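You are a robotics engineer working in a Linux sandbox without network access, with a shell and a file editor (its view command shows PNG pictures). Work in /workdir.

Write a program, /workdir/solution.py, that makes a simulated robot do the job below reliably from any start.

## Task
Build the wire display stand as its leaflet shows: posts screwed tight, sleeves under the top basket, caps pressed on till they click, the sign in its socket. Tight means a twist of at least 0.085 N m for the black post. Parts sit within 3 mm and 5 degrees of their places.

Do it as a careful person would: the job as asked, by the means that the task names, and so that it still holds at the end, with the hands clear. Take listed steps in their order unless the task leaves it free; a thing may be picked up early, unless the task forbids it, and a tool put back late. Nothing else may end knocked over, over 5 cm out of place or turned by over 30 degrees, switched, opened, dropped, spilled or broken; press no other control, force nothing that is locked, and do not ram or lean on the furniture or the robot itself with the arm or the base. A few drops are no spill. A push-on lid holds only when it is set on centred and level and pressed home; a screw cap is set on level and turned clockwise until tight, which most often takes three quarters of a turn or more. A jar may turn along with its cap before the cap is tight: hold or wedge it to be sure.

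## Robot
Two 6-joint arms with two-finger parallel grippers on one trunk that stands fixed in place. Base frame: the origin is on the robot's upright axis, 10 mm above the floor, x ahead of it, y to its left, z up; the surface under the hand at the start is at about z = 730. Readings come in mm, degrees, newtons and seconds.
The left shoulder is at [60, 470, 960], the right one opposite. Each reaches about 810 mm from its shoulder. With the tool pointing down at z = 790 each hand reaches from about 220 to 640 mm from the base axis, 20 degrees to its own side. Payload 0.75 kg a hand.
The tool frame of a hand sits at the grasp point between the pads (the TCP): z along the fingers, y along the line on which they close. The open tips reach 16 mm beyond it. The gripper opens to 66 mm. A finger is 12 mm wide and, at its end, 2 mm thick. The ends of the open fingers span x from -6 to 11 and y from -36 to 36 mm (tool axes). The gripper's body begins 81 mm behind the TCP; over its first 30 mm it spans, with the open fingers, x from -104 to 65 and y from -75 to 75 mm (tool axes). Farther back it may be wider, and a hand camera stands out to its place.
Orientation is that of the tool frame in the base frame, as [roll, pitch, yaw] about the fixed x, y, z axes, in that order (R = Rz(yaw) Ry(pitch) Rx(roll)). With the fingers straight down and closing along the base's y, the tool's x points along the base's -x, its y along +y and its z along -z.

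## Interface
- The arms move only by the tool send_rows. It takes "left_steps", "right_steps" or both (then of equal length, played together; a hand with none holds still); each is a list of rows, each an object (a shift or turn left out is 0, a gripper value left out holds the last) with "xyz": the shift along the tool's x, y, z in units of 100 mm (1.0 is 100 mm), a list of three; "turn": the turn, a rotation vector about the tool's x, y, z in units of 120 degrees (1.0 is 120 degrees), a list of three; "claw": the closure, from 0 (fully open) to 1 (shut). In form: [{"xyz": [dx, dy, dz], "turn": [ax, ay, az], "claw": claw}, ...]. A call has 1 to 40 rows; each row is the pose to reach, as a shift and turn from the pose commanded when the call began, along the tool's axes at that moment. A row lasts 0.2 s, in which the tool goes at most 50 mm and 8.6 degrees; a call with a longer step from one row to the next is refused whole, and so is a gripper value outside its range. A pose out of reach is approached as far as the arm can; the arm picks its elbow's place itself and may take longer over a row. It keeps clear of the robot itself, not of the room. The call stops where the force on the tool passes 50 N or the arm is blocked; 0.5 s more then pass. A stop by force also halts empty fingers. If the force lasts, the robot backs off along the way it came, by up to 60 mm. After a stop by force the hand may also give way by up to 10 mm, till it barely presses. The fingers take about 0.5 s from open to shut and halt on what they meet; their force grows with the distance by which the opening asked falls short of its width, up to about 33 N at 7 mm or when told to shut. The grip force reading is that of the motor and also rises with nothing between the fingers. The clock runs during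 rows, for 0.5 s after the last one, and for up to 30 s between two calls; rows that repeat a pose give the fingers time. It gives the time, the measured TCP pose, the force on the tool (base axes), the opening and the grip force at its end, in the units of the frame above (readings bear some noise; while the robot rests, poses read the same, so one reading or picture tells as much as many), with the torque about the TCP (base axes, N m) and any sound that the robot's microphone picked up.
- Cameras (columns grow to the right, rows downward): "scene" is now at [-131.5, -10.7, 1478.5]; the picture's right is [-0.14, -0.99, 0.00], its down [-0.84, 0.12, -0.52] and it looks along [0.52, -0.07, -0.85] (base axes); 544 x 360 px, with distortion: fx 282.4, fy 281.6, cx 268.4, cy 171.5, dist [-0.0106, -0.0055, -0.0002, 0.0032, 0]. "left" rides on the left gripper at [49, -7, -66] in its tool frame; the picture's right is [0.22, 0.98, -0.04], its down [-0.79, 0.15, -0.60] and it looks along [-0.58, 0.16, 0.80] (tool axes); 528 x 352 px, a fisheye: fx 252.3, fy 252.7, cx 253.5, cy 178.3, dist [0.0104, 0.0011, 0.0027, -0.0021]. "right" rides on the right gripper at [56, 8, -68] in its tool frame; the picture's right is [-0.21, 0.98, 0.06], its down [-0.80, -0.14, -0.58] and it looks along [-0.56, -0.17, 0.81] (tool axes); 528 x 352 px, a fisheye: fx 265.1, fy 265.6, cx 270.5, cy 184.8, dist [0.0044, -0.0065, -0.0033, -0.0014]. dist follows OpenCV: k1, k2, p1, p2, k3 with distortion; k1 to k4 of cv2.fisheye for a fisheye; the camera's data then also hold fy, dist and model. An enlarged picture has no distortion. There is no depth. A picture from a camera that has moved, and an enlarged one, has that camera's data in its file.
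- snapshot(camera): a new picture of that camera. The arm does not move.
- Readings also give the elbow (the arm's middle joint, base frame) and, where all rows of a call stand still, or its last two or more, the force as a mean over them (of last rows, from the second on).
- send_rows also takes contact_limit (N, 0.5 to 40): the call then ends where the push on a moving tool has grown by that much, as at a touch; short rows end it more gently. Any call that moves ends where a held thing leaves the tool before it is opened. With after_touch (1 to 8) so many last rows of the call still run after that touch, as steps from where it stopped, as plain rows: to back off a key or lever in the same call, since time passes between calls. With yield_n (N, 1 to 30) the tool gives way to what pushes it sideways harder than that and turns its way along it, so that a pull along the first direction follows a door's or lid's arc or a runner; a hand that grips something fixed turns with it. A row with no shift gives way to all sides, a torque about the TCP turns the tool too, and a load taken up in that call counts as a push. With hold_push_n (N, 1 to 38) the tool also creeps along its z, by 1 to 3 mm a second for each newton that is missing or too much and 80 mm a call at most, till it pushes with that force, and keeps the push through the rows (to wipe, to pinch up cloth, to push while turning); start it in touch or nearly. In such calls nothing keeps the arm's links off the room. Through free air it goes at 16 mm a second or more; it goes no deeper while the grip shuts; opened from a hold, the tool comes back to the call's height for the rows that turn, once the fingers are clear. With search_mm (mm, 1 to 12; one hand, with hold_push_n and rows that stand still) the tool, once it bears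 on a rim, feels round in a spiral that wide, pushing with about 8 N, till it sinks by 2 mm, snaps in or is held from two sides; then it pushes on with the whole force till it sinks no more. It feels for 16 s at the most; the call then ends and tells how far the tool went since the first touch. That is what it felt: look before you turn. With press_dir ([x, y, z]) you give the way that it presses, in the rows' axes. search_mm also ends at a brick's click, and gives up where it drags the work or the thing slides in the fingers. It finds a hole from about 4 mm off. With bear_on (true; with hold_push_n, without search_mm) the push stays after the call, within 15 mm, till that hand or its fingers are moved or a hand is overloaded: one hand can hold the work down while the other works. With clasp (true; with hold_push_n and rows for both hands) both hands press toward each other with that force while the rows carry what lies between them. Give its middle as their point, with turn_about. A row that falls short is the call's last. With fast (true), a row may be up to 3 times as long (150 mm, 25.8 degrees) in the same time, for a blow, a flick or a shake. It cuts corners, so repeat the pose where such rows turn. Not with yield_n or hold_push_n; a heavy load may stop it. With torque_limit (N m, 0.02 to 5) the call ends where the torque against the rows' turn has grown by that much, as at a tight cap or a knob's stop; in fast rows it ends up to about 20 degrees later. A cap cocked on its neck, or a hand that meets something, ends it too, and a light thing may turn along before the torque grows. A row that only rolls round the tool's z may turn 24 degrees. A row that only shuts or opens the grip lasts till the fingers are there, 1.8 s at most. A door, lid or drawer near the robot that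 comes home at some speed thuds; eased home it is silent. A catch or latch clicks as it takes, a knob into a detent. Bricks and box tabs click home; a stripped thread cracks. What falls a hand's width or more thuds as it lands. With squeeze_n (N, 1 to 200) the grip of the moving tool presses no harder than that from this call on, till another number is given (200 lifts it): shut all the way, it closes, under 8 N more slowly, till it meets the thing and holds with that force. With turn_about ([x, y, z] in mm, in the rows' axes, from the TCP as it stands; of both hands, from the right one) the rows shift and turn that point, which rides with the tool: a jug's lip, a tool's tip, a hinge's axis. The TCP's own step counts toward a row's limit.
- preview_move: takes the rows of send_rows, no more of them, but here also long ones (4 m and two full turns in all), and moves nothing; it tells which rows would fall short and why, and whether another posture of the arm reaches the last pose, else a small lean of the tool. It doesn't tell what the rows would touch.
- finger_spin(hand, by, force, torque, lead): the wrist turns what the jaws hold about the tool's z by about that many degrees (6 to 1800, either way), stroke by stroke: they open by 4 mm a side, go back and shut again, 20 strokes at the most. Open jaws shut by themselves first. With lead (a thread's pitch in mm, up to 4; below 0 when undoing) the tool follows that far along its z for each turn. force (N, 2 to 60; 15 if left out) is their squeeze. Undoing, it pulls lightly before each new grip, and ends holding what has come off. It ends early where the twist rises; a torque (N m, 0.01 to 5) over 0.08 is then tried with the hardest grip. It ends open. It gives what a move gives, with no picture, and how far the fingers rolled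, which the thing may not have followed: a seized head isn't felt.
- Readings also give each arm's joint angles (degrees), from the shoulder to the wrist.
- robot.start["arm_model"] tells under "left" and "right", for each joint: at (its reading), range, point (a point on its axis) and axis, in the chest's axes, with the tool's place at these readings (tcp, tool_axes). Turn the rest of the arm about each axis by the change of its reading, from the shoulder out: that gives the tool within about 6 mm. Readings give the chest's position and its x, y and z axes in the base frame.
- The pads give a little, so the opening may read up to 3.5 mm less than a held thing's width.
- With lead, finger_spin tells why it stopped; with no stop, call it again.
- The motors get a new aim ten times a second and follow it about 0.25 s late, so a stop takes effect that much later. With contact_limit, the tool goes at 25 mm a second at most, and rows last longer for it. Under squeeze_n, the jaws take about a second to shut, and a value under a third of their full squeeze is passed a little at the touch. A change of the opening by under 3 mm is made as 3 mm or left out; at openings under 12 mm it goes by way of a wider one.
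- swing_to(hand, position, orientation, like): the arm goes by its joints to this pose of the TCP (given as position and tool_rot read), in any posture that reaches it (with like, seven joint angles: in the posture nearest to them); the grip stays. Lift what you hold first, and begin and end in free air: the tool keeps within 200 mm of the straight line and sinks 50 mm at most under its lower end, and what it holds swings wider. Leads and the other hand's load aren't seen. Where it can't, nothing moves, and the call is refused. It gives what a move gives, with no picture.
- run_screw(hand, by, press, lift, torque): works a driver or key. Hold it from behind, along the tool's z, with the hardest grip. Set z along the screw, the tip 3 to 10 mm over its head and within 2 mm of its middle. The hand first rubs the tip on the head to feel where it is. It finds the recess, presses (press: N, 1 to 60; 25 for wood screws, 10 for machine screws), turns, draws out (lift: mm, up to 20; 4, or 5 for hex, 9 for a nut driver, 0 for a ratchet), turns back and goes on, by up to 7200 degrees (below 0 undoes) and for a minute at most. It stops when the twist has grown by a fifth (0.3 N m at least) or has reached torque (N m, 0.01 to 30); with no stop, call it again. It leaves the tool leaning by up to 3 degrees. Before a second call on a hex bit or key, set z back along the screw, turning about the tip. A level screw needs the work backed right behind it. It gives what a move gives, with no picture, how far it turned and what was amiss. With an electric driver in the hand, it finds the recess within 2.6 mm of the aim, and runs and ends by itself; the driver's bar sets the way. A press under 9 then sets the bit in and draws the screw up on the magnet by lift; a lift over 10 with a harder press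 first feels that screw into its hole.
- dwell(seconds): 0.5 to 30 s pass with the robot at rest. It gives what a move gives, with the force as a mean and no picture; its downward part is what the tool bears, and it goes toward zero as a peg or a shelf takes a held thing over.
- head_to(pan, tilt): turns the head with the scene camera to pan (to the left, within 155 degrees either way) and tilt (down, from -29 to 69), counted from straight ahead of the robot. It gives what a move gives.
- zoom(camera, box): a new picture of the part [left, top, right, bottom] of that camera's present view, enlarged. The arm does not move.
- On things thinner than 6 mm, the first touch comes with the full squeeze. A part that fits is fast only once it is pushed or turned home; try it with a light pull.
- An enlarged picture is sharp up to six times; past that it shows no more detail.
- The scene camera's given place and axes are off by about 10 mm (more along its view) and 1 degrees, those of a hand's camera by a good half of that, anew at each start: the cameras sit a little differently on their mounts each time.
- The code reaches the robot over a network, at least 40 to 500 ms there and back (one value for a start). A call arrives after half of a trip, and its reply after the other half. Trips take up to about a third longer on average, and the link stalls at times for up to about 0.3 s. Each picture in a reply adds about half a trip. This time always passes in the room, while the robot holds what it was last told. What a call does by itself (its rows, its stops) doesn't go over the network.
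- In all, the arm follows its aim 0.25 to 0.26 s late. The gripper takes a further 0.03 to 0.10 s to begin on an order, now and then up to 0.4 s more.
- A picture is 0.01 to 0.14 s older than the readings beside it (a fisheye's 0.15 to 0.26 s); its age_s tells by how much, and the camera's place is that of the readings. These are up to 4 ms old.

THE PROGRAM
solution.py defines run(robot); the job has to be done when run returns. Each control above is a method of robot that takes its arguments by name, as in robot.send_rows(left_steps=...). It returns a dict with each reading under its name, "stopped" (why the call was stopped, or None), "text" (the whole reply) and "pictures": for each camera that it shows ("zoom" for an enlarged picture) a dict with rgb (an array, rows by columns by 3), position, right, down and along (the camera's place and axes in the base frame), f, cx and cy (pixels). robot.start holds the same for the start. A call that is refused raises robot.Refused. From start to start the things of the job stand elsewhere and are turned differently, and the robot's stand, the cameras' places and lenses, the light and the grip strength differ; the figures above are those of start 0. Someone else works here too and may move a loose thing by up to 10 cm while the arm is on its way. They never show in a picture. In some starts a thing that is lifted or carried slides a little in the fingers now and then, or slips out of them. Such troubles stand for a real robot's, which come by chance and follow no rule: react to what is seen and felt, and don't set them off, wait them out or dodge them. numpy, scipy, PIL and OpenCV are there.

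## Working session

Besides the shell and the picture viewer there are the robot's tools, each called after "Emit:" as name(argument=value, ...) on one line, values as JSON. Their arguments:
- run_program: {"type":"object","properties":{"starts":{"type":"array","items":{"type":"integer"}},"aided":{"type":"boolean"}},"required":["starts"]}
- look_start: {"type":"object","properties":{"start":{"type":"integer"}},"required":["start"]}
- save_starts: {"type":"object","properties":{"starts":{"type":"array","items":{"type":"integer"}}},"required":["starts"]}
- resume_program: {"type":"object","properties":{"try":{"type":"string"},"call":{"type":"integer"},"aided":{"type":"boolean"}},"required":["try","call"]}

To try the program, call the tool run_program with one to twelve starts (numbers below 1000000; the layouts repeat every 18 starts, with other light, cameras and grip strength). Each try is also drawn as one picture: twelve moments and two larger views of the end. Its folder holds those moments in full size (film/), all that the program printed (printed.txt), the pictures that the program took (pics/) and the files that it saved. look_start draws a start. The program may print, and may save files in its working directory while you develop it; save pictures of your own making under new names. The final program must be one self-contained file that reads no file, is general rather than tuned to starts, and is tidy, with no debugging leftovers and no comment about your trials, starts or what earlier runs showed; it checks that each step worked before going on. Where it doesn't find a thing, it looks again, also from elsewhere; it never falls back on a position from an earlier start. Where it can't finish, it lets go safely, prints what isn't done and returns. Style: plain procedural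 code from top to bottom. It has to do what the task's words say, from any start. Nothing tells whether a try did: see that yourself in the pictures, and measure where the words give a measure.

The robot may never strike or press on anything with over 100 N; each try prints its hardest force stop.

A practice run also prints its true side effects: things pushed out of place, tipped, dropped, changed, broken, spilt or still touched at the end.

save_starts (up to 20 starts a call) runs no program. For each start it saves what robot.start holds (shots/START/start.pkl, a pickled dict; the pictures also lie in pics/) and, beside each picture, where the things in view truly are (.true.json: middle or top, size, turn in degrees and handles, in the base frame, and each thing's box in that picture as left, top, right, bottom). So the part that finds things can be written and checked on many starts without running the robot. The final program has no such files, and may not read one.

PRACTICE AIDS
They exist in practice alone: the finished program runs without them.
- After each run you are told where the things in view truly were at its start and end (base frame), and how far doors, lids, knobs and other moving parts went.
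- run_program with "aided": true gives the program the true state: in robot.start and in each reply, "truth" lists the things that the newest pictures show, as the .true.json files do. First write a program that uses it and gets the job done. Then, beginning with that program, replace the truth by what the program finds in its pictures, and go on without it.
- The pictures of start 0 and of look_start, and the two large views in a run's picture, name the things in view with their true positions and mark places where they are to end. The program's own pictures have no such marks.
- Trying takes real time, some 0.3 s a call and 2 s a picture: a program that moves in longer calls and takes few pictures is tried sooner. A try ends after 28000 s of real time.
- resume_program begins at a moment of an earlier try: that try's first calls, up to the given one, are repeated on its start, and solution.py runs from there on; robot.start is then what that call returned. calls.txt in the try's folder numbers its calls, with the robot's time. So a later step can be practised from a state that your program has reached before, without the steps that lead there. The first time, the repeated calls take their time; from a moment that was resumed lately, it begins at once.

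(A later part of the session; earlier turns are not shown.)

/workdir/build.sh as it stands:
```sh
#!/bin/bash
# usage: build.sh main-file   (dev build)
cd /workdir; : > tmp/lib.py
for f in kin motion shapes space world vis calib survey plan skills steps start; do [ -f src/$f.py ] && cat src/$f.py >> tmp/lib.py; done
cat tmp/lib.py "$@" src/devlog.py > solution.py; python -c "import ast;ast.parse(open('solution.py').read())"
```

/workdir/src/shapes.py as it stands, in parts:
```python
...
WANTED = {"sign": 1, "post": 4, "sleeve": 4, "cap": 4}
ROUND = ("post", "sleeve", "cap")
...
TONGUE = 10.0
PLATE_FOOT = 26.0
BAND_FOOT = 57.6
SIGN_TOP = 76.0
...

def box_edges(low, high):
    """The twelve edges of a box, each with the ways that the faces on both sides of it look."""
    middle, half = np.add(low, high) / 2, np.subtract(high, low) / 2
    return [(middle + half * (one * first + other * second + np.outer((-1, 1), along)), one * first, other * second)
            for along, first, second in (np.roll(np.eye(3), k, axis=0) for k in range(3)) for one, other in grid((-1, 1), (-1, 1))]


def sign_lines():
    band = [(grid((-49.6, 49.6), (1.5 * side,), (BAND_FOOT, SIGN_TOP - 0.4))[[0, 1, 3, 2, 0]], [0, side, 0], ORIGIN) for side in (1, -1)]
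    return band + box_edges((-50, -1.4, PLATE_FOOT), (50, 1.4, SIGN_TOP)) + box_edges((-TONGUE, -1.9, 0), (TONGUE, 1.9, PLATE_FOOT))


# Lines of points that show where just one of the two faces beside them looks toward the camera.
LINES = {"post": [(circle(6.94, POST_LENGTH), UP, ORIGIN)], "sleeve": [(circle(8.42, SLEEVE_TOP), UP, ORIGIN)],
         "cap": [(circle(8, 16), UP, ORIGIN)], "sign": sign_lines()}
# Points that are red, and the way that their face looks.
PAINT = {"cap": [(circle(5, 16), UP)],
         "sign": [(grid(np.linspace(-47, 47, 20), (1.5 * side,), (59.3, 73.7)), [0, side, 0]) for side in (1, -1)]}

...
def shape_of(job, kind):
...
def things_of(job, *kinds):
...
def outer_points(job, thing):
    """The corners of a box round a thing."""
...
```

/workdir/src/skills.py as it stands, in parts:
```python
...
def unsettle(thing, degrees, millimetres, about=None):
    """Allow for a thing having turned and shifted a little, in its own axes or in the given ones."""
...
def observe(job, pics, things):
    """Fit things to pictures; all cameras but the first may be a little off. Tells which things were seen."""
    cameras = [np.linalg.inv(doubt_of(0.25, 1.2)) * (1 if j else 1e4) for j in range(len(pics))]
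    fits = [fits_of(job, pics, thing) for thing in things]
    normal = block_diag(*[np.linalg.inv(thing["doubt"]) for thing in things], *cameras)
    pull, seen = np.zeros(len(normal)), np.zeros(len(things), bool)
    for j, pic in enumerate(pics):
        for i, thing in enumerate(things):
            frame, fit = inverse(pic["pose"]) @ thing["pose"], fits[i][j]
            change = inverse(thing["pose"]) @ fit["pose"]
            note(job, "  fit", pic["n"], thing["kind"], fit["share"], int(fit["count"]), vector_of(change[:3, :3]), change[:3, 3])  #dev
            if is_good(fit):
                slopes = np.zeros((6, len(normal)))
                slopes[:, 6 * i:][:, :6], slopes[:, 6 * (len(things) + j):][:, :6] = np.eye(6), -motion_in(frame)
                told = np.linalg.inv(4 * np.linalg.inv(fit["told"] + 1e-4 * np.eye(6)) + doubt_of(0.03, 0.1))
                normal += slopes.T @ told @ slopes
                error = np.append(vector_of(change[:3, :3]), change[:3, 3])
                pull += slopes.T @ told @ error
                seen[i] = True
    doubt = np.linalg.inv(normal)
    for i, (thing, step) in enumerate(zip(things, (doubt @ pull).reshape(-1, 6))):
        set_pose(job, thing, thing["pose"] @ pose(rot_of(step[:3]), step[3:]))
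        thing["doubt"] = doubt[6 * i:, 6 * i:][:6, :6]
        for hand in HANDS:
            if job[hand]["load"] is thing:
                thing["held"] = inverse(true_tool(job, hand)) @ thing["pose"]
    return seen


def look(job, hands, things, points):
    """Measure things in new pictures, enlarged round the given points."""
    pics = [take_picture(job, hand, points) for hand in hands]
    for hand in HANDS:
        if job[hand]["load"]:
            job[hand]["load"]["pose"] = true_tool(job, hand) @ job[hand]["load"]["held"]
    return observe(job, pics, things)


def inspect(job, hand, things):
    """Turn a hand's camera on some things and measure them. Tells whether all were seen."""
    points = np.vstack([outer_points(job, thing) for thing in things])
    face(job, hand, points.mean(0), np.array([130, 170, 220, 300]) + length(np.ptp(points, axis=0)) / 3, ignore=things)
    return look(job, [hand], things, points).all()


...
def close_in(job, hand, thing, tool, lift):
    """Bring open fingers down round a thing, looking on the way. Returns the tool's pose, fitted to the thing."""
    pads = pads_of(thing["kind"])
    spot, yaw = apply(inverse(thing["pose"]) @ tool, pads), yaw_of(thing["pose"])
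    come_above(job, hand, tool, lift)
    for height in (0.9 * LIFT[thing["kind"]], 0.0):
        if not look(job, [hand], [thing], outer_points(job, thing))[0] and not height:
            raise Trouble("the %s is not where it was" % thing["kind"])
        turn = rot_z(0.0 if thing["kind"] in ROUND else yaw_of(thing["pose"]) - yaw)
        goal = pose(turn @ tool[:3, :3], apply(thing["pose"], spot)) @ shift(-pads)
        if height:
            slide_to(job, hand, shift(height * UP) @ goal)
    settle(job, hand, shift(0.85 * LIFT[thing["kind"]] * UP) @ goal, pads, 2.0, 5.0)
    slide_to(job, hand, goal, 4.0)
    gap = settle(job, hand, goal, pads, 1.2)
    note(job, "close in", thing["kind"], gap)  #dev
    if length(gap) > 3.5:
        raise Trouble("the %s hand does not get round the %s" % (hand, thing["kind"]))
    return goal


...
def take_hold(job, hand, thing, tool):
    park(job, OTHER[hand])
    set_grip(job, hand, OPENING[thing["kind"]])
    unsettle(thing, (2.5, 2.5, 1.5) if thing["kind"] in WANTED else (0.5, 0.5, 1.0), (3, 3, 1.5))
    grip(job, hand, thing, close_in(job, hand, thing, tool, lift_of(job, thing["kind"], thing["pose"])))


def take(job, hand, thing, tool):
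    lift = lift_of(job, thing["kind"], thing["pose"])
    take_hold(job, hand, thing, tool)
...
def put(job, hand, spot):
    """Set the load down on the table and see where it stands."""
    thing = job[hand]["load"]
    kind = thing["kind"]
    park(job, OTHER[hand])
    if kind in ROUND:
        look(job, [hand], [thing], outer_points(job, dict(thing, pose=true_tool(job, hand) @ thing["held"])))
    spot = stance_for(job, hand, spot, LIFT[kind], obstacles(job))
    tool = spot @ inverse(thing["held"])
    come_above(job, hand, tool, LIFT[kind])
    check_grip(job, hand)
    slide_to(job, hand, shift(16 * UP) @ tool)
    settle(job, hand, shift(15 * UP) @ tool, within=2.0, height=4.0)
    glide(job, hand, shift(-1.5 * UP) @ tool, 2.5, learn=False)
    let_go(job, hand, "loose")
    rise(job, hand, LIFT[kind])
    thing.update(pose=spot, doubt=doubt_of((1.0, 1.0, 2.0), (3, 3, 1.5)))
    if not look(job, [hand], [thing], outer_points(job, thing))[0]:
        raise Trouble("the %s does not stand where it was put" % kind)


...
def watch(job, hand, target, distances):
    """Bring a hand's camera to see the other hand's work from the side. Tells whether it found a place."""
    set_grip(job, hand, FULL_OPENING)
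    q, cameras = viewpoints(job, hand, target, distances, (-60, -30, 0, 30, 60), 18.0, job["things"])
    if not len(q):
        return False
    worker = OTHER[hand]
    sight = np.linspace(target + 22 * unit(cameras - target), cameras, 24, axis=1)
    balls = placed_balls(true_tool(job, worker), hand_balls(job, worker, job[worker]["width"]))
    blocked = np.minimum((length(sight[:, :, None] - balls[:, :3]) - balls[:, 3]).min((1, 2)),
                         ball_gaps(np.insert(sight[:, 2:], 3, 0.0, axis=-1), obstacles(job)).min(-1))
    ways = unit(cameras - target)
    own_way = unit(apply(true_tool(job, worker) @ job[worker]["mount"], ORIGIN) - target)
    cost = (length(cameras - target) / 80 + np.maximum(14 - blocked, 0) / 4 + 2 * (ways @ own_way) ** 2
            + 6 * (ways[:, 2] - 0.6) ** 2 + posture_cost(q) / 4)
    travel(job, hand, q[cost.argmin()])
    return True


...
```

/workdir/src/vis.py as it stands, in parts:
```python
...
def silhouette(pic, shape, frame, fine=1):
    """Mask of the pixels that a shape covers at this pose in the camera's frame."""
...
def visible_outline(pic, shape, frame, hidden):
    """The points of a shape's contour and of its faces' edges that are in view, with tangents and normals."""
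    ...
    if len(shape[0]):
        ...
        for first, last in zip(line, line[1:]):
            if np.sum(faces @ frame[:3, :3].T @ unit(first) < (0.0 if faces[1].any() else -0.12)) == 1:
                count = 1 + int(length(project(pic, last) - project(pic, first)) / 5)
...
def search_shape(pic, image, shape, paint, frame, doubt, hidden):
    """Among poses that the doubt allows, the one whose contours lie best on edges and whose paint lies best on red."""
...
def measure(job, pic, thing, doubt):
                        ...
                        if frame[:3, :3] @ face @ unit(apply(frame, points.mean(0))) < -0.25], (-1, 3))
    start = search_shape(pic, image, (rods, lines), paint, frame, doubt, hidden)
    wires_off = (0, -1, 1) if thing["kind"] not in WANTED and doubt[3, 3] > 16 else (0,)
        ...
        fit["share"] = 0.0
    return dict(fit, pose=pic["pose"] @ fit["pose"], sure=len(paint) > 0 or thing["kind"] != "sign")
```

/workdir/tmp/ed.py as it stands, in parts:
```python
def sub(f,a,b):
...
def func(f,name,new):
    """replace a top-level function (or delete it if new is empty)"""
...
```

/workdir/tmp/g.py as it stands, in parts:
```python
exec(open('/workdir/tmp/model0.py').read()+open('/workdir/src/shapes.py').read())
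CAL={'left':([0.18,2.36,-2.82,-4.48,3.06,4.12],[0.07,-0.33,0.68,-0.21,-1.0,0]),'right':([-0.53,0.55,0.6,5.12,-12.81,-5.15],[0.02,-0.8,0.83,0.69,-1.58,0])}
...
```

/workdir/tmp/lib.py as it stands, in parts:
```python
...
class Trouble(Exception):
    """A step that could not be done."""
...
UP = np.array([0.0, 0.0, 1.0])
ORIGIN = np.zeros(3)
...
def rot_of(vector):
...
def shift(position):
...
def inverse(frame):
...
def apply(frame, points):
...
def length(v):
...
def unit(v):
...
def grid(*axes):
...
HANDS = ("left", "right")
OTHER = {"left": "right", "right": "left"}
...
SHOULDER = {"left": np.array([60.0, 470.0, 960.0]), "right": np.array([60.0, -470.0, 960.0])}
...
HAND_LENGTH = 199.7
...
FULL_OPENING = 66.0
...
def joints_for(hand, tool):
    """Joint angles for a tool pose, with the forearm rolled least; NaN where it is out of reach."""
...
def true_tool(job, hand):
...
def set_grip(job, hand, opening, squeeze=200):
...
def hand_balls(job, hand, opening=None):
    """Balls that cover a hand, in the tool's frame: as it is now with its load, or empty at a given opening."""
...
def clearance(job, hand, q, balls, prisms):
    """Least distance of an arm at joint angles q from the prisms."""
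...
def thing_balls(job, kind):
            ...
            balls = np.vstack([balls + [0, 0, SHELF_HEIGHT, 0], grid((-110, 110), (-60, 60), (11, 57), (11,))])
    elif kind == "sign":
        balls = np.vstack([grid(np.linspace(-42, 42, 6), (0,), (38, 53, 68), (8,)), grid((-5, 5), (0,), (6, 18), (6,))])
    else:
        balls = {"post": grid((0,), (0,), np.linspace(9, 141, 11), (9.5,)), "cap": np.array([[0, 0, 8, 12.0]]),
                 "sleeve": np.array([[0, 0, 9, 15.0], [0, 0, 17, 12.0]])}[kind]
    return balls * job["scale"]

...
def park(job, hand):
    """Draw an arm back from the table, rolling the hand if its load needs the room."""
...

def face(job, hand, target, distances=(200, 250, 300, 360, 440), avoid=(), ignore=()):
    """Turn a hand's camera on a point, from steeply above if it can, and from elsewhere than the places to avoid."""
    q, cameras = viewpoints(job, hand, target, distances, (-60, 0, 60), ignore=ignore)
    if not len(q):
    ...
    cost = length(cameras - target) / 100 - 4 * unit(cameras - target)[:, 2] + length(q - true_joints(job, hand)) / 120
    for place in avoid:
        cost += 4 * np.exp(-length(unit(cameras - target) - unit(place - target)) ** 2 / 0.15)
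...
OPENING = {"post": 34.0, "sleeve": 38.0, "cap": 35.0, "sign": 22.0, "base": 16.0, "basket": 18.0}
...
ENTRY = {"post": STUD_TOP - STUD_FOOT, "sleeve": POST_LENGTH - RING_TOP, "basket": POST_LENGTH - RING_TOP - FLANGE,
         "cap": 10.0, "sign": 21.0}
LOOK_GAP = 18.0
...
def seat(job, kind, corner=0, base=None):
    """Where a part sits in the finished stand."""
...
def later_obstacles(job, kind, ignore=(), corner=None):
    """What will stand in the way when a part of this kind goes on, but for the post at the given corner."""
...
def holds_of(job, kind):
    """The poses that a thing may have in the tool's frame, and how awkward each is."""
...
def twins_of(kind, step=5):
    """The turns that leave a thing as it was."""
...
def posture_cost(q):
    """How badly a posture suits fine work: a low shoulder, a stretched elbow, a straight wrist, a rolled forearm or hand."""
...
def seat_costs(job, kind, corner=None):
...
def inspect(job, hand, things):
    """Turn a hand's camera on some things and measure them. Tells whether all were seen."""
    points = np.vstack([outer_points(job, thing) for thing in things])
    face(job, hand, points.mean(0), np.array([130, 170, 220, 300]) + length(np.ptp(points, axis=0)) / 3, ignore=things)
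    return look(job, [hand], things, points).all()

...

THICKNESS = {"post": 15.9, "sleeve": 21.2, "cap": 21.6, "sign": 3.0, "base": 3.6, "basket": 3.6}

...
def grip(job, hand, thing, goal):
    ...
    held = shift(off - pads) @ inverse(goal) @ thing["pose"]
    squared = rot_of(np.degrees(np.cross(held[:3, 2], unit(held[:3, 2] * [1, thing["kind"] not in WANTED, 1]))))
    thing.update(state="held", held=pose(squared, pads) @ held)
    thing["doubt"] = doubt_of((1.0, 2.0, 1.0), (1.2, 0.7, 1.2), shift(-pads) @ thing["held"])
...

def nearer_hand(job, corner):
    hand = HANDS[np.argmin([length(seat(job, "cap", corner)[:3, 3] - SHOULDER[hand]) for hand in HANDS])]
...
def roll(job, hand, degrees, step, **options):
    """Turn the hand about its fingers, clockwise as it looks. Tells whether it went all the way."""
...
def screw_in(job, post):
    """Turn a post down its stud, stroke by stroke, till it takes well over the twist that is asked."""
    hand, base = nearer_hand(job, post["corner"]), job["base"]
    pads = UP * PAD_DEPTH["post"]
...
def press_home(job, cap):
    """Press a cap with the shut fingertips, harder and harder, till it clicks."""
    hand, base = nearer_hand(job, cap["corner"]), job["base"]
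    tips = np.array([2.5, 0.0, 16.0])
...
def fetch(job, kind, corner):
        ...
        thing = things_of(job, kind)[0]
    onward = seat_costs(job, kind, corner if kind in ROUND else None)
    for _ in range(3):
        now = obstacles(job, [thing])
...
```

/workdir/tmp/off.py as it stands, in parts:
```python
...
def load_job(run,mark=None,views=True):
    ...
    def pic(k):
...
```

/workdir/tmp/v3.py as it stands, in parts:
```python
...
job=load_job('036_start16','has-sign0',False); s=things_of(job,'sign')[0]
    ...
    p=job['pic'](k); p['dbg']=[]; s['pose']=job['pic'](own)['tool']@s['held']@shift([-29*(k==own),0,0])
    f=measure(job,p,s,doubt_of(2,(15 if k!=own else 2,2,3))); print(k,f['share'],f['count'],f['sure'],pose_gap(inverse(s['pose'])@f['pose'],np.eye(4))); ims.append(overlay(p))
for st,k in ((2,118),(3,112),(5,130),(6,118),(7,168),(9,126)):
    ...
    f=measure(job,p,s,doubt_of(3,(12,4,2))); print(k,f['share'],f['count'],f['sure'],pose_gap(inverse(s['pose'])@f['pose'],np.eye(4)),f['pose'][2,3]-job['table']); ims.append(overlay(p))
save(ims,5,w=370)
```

View /workdir/tmp/s.png

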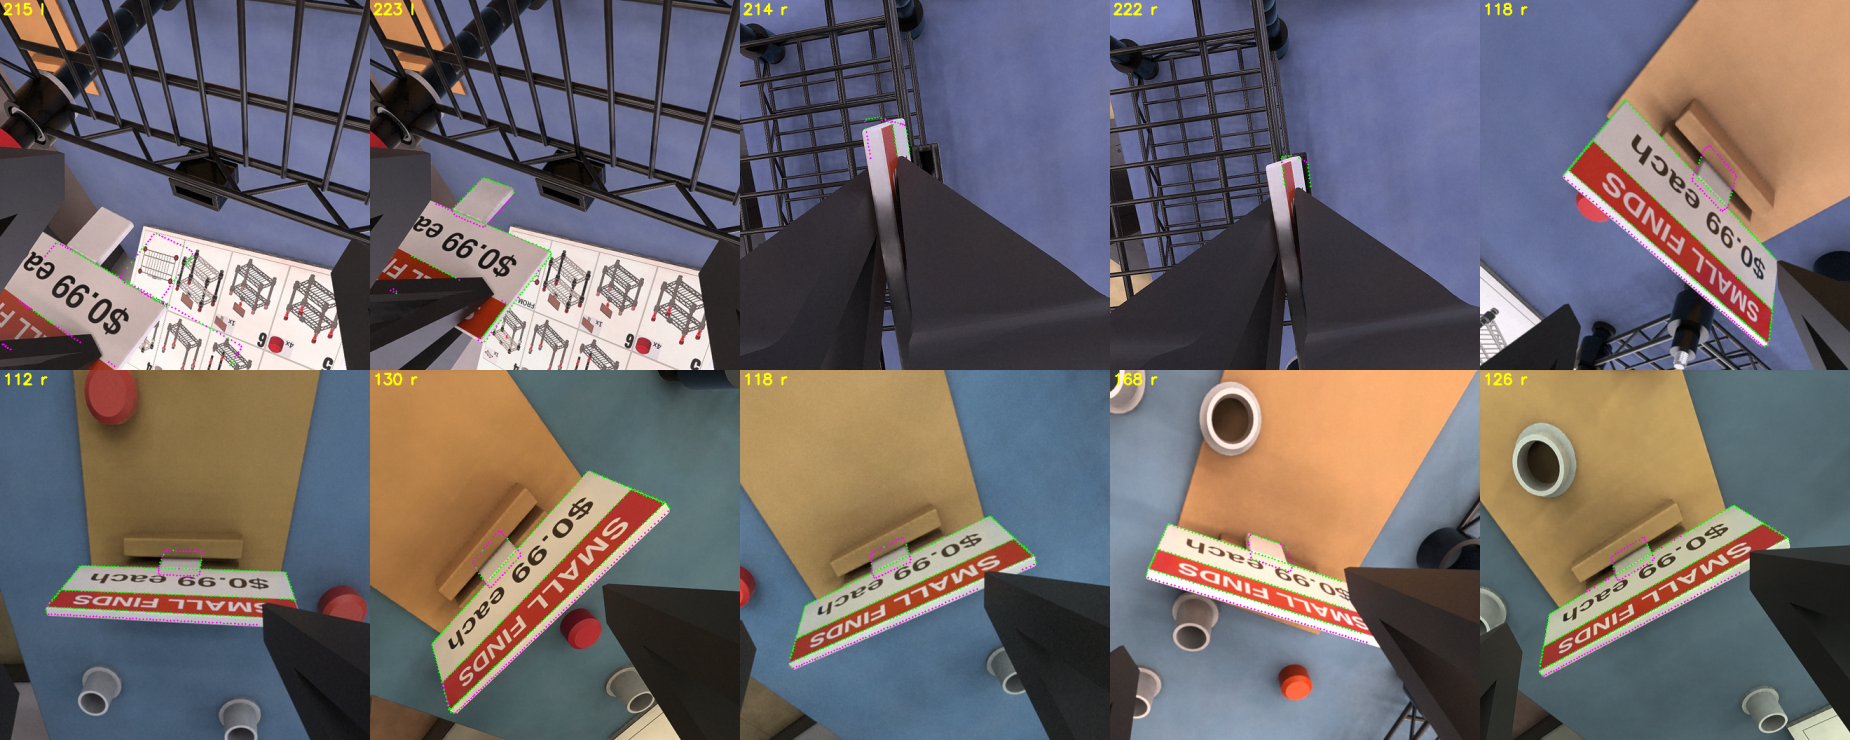

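```bash
cd /workdir/tmp; cat > e.py <<'E'
from ed import *
func('shapes','box_edges','''
def slab_edges(low, high):
    """The twelve edges of a slab, each with the ways that the faces beside it look; its narrow faces count most."""
    middle, half, weight = np.add(low, high) / 2, np.subtract(high, low) / 2, np.array([20.0, 0.5, 20.0])
    return [(middle + half * (one * first + other * second + np.outer((-1, 1), along)), weight * one * first, weight * other * second)
            for along, first, second in (np.roll(np.eye(3), k, axis=0) for k in range(3)) for one, other in grid((-1, 1), (-1, 1))]
''')
func('shapes','sign_lines','')
sub('shapes','''# Lines of points that show''','''PLATE = slab_edges((-50, -1.9, PLATE_FOOT), (50, 1.9, SIGN_TOP))
BAND = [(grid((-49.6, 49.6), (2 * side,), (BAND_FOOT, SIGN_TOP - 0.4))[[0, 1, 3, 2, 0]], [0, side, 0], ORIGIN) for side in (1, -1)]

# Lines of points that show''')
sub('shapes','"sign": sign_lines()}','''"plate": PLATE,
         "sign": PLATE + BAND + slab_edges((-TONGUE, -1.9, 0), (TONGUE, 1.9, PLATE_FOOT))}''')
sub('shapes','(1.5 * side,), (59.3','(2 * side,), (59.3')
sub('vis','< (0.0 if faces[1].any() else -0.12)) == 1','< -0.12) == 1')
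sub('vis','''    start = search_shape(pic, image, (rods, lines), paint''','''    edge_on = thing["kind"] == "sign" and not len(paint)
    if edge_on:
        rods, lines = shape_of(job, "plate")
        hidden *= job[pic["hand"]]["load"] is not thing
    start = search_shape(pic, image, (rods, lines), paint''')
sub('vis','sure=len(paint) > 0 or thing["kind"] != "sign")','sure=not edge_on)')
sub('skills','"sign": 3.0','"sign": 4.0')
E
python e.py; cd ..; ./build.sh; cd tmp; cat >> v3.py <<'E'
E
sed -i 's/doubt_of(2,(15 if k!=own else 2,2,3))/doubt_of(2,(25 if k!=own else 2,1,3))/' v3.py; sed -i 's/^save(ims,5,w=370)/save(ims[:6],3)/' v3.py; python v3.py
```

```text
215 0.7026291 100.47596 True [-26.1    0.26  -3.31   0.02  -4.02   1.34]
223 0.7083388 111.91753 True [-25.83   0.18  -2.79  -0.61  -4.1    0.13]
214 0.80000144 112.8002 False [ 0.12 -0.11 -0.57  0.47 -0.13  1.04]
222 0.8153139 97.83766 False [ 0.01 -0.11 -0.43  0.51 -0.09  1.06]
118 0.891049 357.31067 True [-2.77  0.59 -0.26 -1.65  0.62  0.47] 3.7385972333898962
112 0.89581823 292.03674 True [ 0.64  0.26 -2.21 -2.31 -0.02 -0.67] 1.7918567123308549
130 0.7146209 308.71622 True [-0.22  3.54 -2.35 -1.93  0.19 -1.12] 1.6491018267793152
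118 0.90762484 326.74493 True [ 3.    0.29 -1.01 -2.04 -0.13 -1.6 ] 2.9856499947402426
168 0.73510224 222.73598 True [ 1.8   0.17 -1.54 -3.07 -1.03 -0.78] 2.4566156143716853
126 0.89763695 333.02332 True [-1.24 -0.8   0.43 -1.99 -0.05  0.08] 4.426112558444629
```

View /workdir/tmp/s.png

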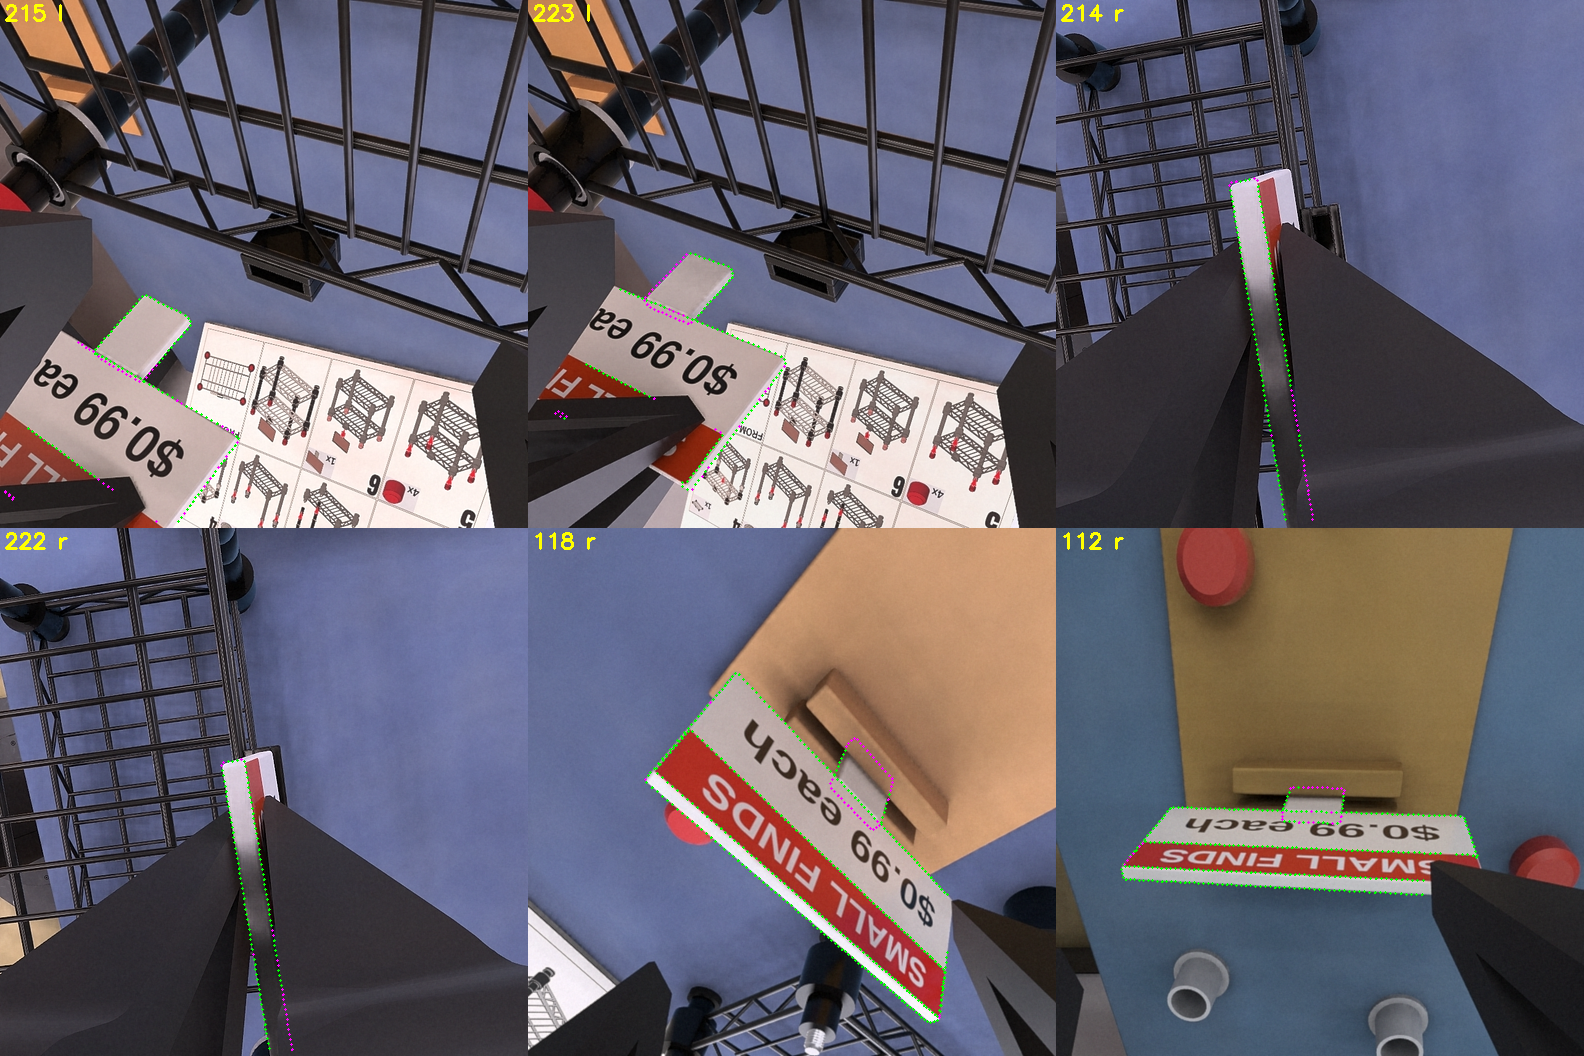

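```bash
cd /workdir/tmp; cat > e.py <<'E'
from ed import *
func('shapes','slab_edges','''
def box_edges(low, high):
    """The twelve edges of a box, each with the ways that the faces on both sides of it look."""
    middle, half = np.add(low, high) / 2, np.subtract(high, low) / 2
    return [(middle + half * (one * first + other * second + np.outer((-1, 1), along)), one * first, other * second)
            for along, first, second in (np.roll(np.eye(3), k, axis=0) for k in range(3)) for one, other in grid((-1, 1), (-1, 1))]
''')
s=open('/workdir/src/shapes.py').read().replace('slab_edges','box_edges'); open('/workdir/src/shapes.py','w').write(s)
sub('shapes','"plate": PLATE,','"plate": PLATE + BAND, "ridge": [(grid((-50, 50), (-2.7, 2.7), (SIGN_TOP,)), UP, ORIGIN)],')
sub('vis','< -0.12) == 1','< (-0.12 if len(shape[0]) else 0.0)) == 1')
sub('vis','''        hidden *= job[pic["hand"]]["load"] is not thing
''','''        hidden &= ~silhouette(pic, shape_of(job, "ridge"), frame) if job[pic["hand"]]["load"] is thing else 255
''')
sub('skills','seen[i] = True','seen[i] |= fit["sure"]')
# look at the sign's face
sub('calib','''def face(job, hand, target, distances=(200, 250, 300, 360, 440), avoid=(), ignore=()):
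    """Turn a hand's camera on a point, from steeply above if it can, and from elsewhere than the places to avoid."""''',
'''def askance_cost(cameras, things):
    """How much a sign among these things shows only its edge to cameras at these places."""
    return sum(10 * np.maximum(0.6 - np.abs(unit(apply(inverse(thing["pose"]), cameras) - 50 * UP)[:, 1]), 0)
               for thing in things if thing["kind"] == "sign")


def face(job, hand, target, distances=(200, 250, 300, 360, 440), avoid=(), things=()):
    """Turn a hand's camera on a point, from steeply above if it can, and from elsewhere than the places to avoid."""''')
sub('calib','(-60, 0, 60), ignore=ignore)','(-60, 0, 60), ignore=things)')
sub('calib','''    for place in avoid:''','''    cost += askance_cost(cameras, things)
    for place in avoid:''')
sub('skills','/ 3, ignore=things)','/ 3, things=things)')
sub('skills','''        if not look(job, [hand], [thing], outer_points(job, thing))[0] and not height:''',
'''        if not look(job, [hand], [thing], outer_points(job, thing))[0] and not height and thing["kind"] != "sign":''')
sub('skills','''    park(job, OTHER[hand])
    set_grip(job, hand, OPENING[thing["kind"]])
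    unsettle(thing, (2.5''','''    park(job, OTHER[hand])
    if thing["kind"] == "sign":
        set_grip(job, hand, FULL_OPENING)
        unsettle(thing, 2.5, (20, 3, 1))
        if not inspect(job, hand, [thing]):
            raise Trouble("the sign is not where it was")
    set_grip(job, hand, OPENING[thing["kind"]])
    unsettle(thing, (2.5''')
sub('skills','''+ 6 * (ways[:, 2] - 0.6) ** 2 + posture_cost(q) / 4)''','''+ 6 * (ways[:, 2] - 0.6) ** 2 + posture_cost(q) / 4 + askance_cost(cameras, [carried(job, worker)]))''')
sub('skills','''def look(job, hands''','''def carried(job, hand):
    """What a hand holds, with its pose brought up to date."""
    thing = job[hand]["load"]
    if thing:
        thing["pose"] = true_tool(job, hand) @ thing["held"]
    return thing


def look(job, hands''')
sub('skills','''        if job[hand]["load"]:
            job[hand]["load"]["pose"] = true_tool(job, hand) @ job[hand]["load"]["held"]
''','''        carried(job, hand)
''')
s=open('/workdir/src/skills.py').read().replace('outer_points(job, dict(thing, pose=true_tool(job, hand) @ thing["held"]))','outer_points(job, carried(job, hand))'); open('/workdir/src/skills.py','w').write(s)
E
python e.py; cd ..; ./build.sh; cd tmp; python v3.py; cd ..; python mk.py sign0 036_start16:cap2
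```

```text
215 0.7026291 100.47596 True [-26.1    0.26  -3.31   0.02  -4.02   1.34]
223 0.7083388 111.91753 True [-25.83   0.18  -2.79  -0.61  -4.1    0.13]
214 0.8556237 127.48794 False [ 0.08 -0.86 -3.03 -0.52 -0.    1.09]
222 0.9 108.0 False [ 0.08 -0.85 -2.98 -0.5  -0.03  1.07]
118 0.891049 357.31067 True [-2.77  0.59 -0.26 -1.65  0.62  0.47] 3.7385972333898962
112 0.89581823 292.03674 True [ 0.64  0.26 -2.21 -2.31 -0.02 -0.67] 1.7918567123308549
130 0.7146209 308.71622 True [-0.22  3.54 -2.35 -1.93  0.19 -1.12] 1.6491018267793152
118 0.90762484 326.74493 True [ 3.    0.29 -1.01 -2.04 -0.13 -1.6 ] 2.9856499947402426
168 0.7065227 214.7829 True [ 1.74  0.1  -1.19 -3.01 -1.01 -0.77] 2.8065405612865106
126 0.8949184 332.0147 True [-1.24 -0.79  0.42 -1.99 -0.05  0.08] 4.423147495988474
036_start16 call 1100
```

Emit:
resume_program(try="036_start16", call=1100)

```text
start 16: the program ran to its end; ended at 1502 s after 18 calls; force stops 0; side effects: rack sign is still touched; picture: runs/039_start16/film.png
truly, at the start (base frame, mm): stand base middle [618.0, -111.0, 774.0], turned -110.0 degrees; top basket middle [450.0, -95.0, 754.0], turned -103.0 degrees; price sign middle [529.0, -288.0, 781.0], turned -90.0 degrees; tapered sleeve middle [337.0, -140.0, 755.0], turned 176.0 degrees; tapered sleeve middle [643.0, -355.0, 755.0], turned -76.0 degrees; tapered sleeve middle [605.0, -325.0, 755.0], turned -111.0 degrees; tapered sleeve middle [440.0, -371.0, 755.0], turned 42.0 degrees; black post middle [453.0, 198.0, 816.0], turned -25.0 degrees; post cap middle [479.0, -382.0, 750.0], turned -57.0 degrees; black post middle [503.0, 194.0, 816.0], turned -84.0 degrees; post cap middle [615.0, -264.0, 750.0], turned -34.0 degrees;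 black post middle [554.0, 190.0, 816.0], turned 34.0 degrees; post cap middle [562.0, -266.0, 752.0], turned -125.0 degrees; black post middle [605.0, 186.0, 816.0], turned 1.0 degrees; post cap middle [326.0, -264.0, 750.0], turned 157.0 degrees; desk lamp middle [495.0, -540.0, 1130.0], turned -137.0 degrees
truly, at the end (base frame, mm): stand base middle [389.0, 22.0, 774.0], turned -94.0 degrees; top basket middle [390.0, 22.0, 901.0], turned -94.0 degrees; price sign middle [529.0, -288.0, 840.0], turned -93.0 degrees; tapered sleeve middle [452.0, 121.0, 899.0], turned -177.0 degrees; black post middle [327.0, -76.0, 866.0], turned 147.0 degrees; black post middle [340.0, 127.0, 866.0], turned 118.0 degrees; black post middle [451.0, 120.0, 866.0], turned -149.0 degrees; cork parts board middle [454.0, -288.0, 751.0], turned -91.0 degrees; red tray middle [375.0, 398.0, 748.0], turned -69.0 degrees; desk lamp middle [495.0, -540.0, 1130.0], turned -137.0 degrees; price block middle [363.0, 546.0, 763.0], turned -72.0 degrees; post holder middle [529.0, 192.0, 757.0], turned -95.0 degrees; stand leaflet middle [848.0, -75.0, 867.0], turned -79.0 degrees; folded orange t-shirt middle [607.0, 430.0, 772.0]; folded orange t-shirt middle [612.0, 438.0, 752.0]
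<run_path>.Trouble: the right hand cannot set the sign down as it holds it
real 21 s, cpu 1 s
```

```bash
cd /workdir/tmp; cat ../runs/039_start16/notes.txt | head -70
```

```text
0 fetch sign 0 right 2.34 28.00
6   fit 6 sign 0.78 249 [-2.25  0.28  2.8 ] [-28.4    0.21  -2.42]
10   fit 10 sign 0.96 337 [-0.36 -0.   -0.22] [ 0.21 -1.64  0.19]
13   fit 13 sign 0.95 331 [ 0.01 -0.05 -0.01] [ 0.04  0.03 -0.14]
14 close in sign [0.77 0.38 1.43]
15 grip right sign 2.40 [ 0.31 -0.   -1.47]
16 MARK has-sign0
18   fit 18 sign 0.29 47 [-0.65  0.54 -0.38] [-0.66 -0.22  0.57]
<lambda>:2266 > fit_part:2235 > insert:1979 > stance_for:1919 <run_path>.Trouble: the right hand cannot set the sign down as it holds it
```

```bash
cd /workdir/tmp; cat > v4.py <<'E'
from off import *
job=load_job('039_start16','has-sign0',False); s=things_of(job,'sign')[0]
print(s['held'])
tw=seat(job,'sign')@twins_of('sign'); T=tw@inverse(s['held'])
for t in T:
    for h in (0,30): 
        q=joints_for('right',shift(h*UP)@t); print(q, length(apply(shift(h*UP)@t,-HAND_LENGTH*UP)-SHOULDER['right']), clearance(job,'right',q,hand_balls(job,'right',22),later_obstacles(job,'sign')))
c=seat_costs(job,'sign'); H,_=holds_of(job,'sign'); print(c[1].reshape(5,-1).round(1))
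E
python v4.py; python ov.py 4 450 039:6,10,13,18
```

```text
[[  0.88  -0.04   0.47 -50.31]
 [ -0.05  -1.    -0.    -1.9 ]
 [  0.47  -0.02  -0.88  43.3 ]
 [  0.     0.     0.     1.  ]]
[nan nan nan nan nan nan] 707.2995360230625 nan
[nan nan nan nan nan nan] 715.2431930286979 nan
[ 47.2   51.63  31.91  16.91  73.95 142.17] 596.0160459158366 27.566833
[nan nan nan nan nan nan] 605.4180983501951 nan
[[5.7 4.4 3.5 2.8 2.2 1.9 1.6 1.5 2.3 inf inf inf inf inf inf inf inf inf inf inf inf 1.1 1.  1.4 1.8 2.5 3.4 5.5 inf]
 [inf inf 6.2 3.6 2.9 2.4 2.3 3.2 inf inf inf inf inf inf inf inf inf inf inf 2.7 1.4 1.4 1.6 2.  2.5 3.1 4.  5.7 inf]
 [5.7 4.8 4.  3.3 2.8 2.4 2.1 1.9 1.9 2.5 inf inf inf inf inf inf inf inf inf inf inf inf 2.  1.9 2.4 2.9 3.7 4.9 7.8]
 [inf inf inf 5.8 4.6 4.4 5.5 inf inf inf inf inf inf inf inf inf inf inf 4.  2.9 2.9 3.1 3.4 3.8 4.2 4.8 5.6 6.6 7.8]
 [7.5 6.5 5.7 5.1 4.6 4.2 3.9 3.6 3.5 3.4 4.  inf inf inf inf inf inf inf inf inf inf inf inf 4.1 4.  4.6 5.2 6.1 7.2]]
```

View /workdir/tmp/s.png

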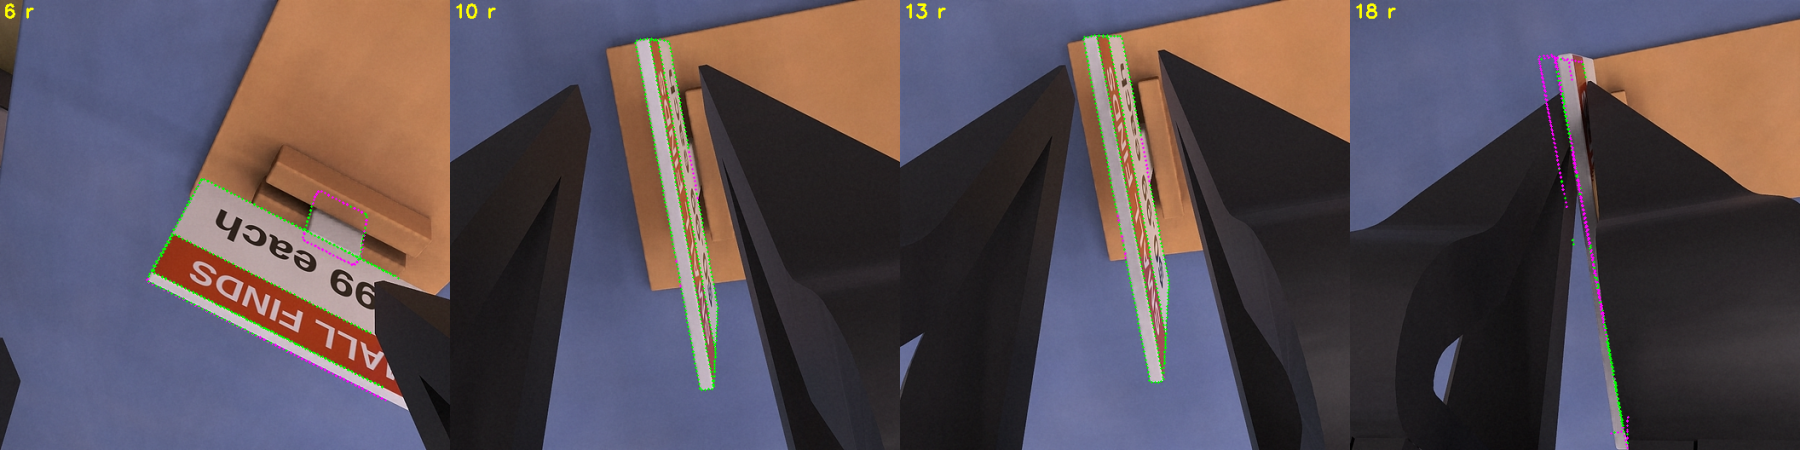

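```bash
cd /workdir/tmp; cat > e.py <<'E'
from ed import *
sub('skills','''    if thing["kind"] == "sign":
        set_grip(job, hand, FULL_OPENING)
        unsettle(thing, 2.5, (20, 3, 1))
        if not inspect(job, hand, [thing]):
            raise Trouble("the sign is not where it was")
''','')
sub('skills','''    squared = rot_of(np.degrees(np.cross(held[:3, 2], unit(held[:3, 2] * [1, thing["kind"] not in WANTED, 1]))))
''','''    axis, kept = (held[:3, 1], [0, 1, 0]) if thing["kind"] == "sign" else (held[:3, 2], [1, thing["kind"] not in ROUND, 1])
    squared = rot_of(np.degrees(np.cross(axis, unit(axis * kept))))
''')
func('skills','nearer_hand','''
def nearer_hand(job, thing):
    """The hand whose shoulder is nearer to a thing; the other one is drawn back."""
    hand = min(HANDS, key=lambda hand: length(thing["pose"][:3, 3] - SHOULDER[hand]))
    park(job, OTHER[hand])
    return hand
''')
sub('skills','nearer_hand(job, post["corner"])','nearer_hand(job, post)')
sub('skills','nearer_hand(job, cap["corner"])','nearer_hand(job, cap)')
sub('skills','''    points = np.vstack([outer_points(job, thing) for thing in things])
''','''    points = np.vstack([outer_points(job, thing) for thing in things])
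    set_grip(job, hand, FULL_OPENING)
''')
sub('steps','''    onward = seat_costs(job, kind, corner if kind in ROUND else None)
    for _''','''    if kind == "sign":
        unsettle(thing, 2.5, (20, 3, 1))
        if not inspect(job, nearer_hand(job, thing), [thing]):
            raise Trouble("the sign is not where it was")
    onward = seat_costs(job, kind, corner if kind in ROUND else None)
    for _''')
E
python e.py; cd ..; python mk.py sign0 036_start16:cap2
```

```text
036_start16 call 1100
```

Emit:
resume_program(try="036_start16", call=1100)

```text
start 16: the program ran to its end; ended at 1535 s after 52 calls; force stops 0; side effects: the hand isn't clear of rack sign; picture: runs/040_start16/film.png
truly, at the start (base frame, mm): stand base middle [618.0, -111.0, 774.0], turned -110.0 degrees; top basket middle [450.0, -95.0, 754.0], turned -103.0 degrees; price sign middle [529.0, -288.0, 781.0], turned -90.0 degrees; tapered sleeve middle [337.0, -140.0, 755.0], turned 176.0 degrees; tapered sleeve middle [643.0, -355.0, 755.0], turned -76.0 degrees; tapered sleeve middle [605.0, -325.0, 755.0], turned -111.0 degrees; tapered sleeve middle [440.0, -371.0, 755.0], turned 42.0 degrees; black post middle [453.0, 198.0, 816.0], turned -25.0 degrees; post cap middle [479.0, -382.0, 750.0], turned -57.0 degrees; black post middle [503.0, 194.0, 816.0], turned -84.0 degrees; post cap middle [615.0, -264.0, 750.0], turned -34.0 degrees; black post middle [554.0, 190.0, 816.0], turned 34.0 degrees; post cap middle [562.0, -266.0, 752.0], turned -125.0 degrees; black post middle [605.0, 186.0, 816.0], turned 1.0 degrees; post cap middle [326.0, -264.0, 750.0], turned 157.0 degrees; desk lamp middle [495.0, -540.0, 1130.0], turned -137.0 degrees
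truly, at the end (base frame, mm): stand base middle [389.0, 22.0, 774.0], turned -94.0 degrees; top basket middle [390.0, 22.0, 901.0], turned -94.0 degrees; price sign middle [453.0, 18.0, 931.0], turned -94.0 degrees; tapered sleeve middle [452.0, 121.0, 899.0], turned -177.0 degrees; tapered sleeve middle [439.0, -83.0, 899.0], turned -34.0 degrees; tapered sleeve middle [340.0, 128.0, 899.0], turned -162.0 degrees; post cap middle [451.0, 120.0, 934.0], turned 58.0 degrees; black post middle [340.0, 127.0, 866.0], turned 118.0 degrees; post cap middle [340.0, 127.0, 934.0], turned 47.0 degrees; black post middle [451.0, 120.0, 866.0], turned -149.0 degrees; black post middle [439.0, -83.0, 866.0], turned 168.0 degrees; post cap middle [439.0, -83.0, 934.0], turned 161.0 degrees; post holder middle [529.0, 192.0, 757.0], turned -95.0 degrees; cork parts board middle [452.0, -288.0, 751.0], turned -90.0 degrees; red tray middle [375.0, 398.0, 748.0], turned -69.0 degrees; stand leaflet middle [848.0, -75.0, 867.0], turned -79.0 degrees
real 65 s, cpu 3 s
```

```bash
cd /workdir/tmp; cat ../runs/040_start16/notes.txt | head -70
```

```text
6   fit 6 sign 0.84 270 [-3.13  0.02  2.65] [-28.01   1.36  -4.7 ]
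6 fetch sign 0 right 2.35 27.91
10   fit 10 sign 0.90 334 [-0.08 -0.23  0.05] [-2.11 -2.71 -0.72]
13   fit 13 sign 0.87 273 [-0.12  0.1   0.  ] [-0.34 -0.08 -0.24]
15 close in sign [-0.37 -0.38  0.15]
16 grip right sign 2.40 [ 0.27  0.   -0.3 ]
17 MARK has-sign0
19   fit 19 sign 0.83 130 [-0.41 -0.55  0.09] [0.34 0.19 0.42]
26   fit 25 sign 0.62 137 [-0.92 -0.64 -0.09] [ 0.88 -0.71 -0.59]
26   fit 25 basket 0.84 417 [ 0.06 -0.18 -0.02] [-0.44  0.62 -0.48]
26   fit 26 sign 0.47 61 [-0.17  0.67 -0.19] [ 1.05 -1.87 -0.86]
26   fit 26 basket 0.88 707 [ 0.01  0.01 -0.02] [ 1.4  -0.5  -0.93]
30   fit 29 sign 0.96 196 [ 0.57  1.29 -0.19] [-0.84  0.57 -2.78]
30   fit 29 basket 0.87 483 [ 0.08 -0.08 -0.04] [-0.14  0.23 -0.15]
30   fit 30 sign 0.69 136 [1.11 1.97 0.12] [ 2.13 -0.19 -1.18]
30   fit 30 basket 0.88 697 [-0.05  0.07 -0.04] [ 1.91 -1.13 -0.4 ]
34   fit 33 sign 0.86 183 [-0.19  0.06 -0.06] [-0.44 -0.   -0.61]
34   fit 33 basket 0.85 536 [ 0.09 -0.06 -0.03] [0.06 0.03 0.2 ]
34   fit 34 sign 0.78 182 [-0.17 -0.13 -0.2 ] [ 3.11 -0.48 -0.22]
34   fit 34 basket 0.87 696 [-0.04 -0.03 -0.04] [ 2.36 -1.28  0.22]
43 probe sign 0 [-0.57  0.54  1.71] [ 0.32 -0.19 -3.2 ] [0.9 0.8 1.2]
46   fit 45 sign 0.94 208 [-0.44 -0.68 -0.17] [-0.24  0.02 -1.47]
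46   fit 45 basket 0.85 533 [ 0.07 -0.07 -0.03] [ 0.23 -0.13  0.05]
46   fit 46 sign 0.81 193 [-0.74 -0.29 -0.45] [ 3.23 -0.45 -0.44]
46   fit 46 basket 0.87 695 [-0.03 -0.04 -0.05] [ 2.42 -1.34  0.2 ]
46 seen [ 0.32 -0.01 -3.15] [-0.32  0.2  -0.25]
47 down [-0.03  0.17  3.13] [12.7 13.2  1.6]
52   fit 51 sign 0.95 358 [-0.36 -0.02  0.  ] [-0.34  0.1  -0.45]
52   fit 51 basket 0.90 517 [ 0.06 -0.06 -0.12] [ 0.29 -0.02  0.34]
52   fit 52 sign 0.84 241 [ 0.29 -0.28 -0.29] [ 2.93 -0.08  0.07]
52   fit 52 basket 0.90 699 [ 0.03 -0.03 -0.11] [ 2.51 -1.18  0.34]
52 placed sign [0.45 3.1  0.05]
52 MARK on-sign0
52 MARK sign0
```

```bash
cd /workdir/tmp; cat > e.py <<'E'
from ed import *
sub('plan','"sign": 21.0}','"sign": 17.8}')
E
python e.py; cd ..; cat >> exp/main.py <<'E'
    for hand in HANDS: park(job, hand)
E
python mk.py sign0
```

```text
(no output)
```

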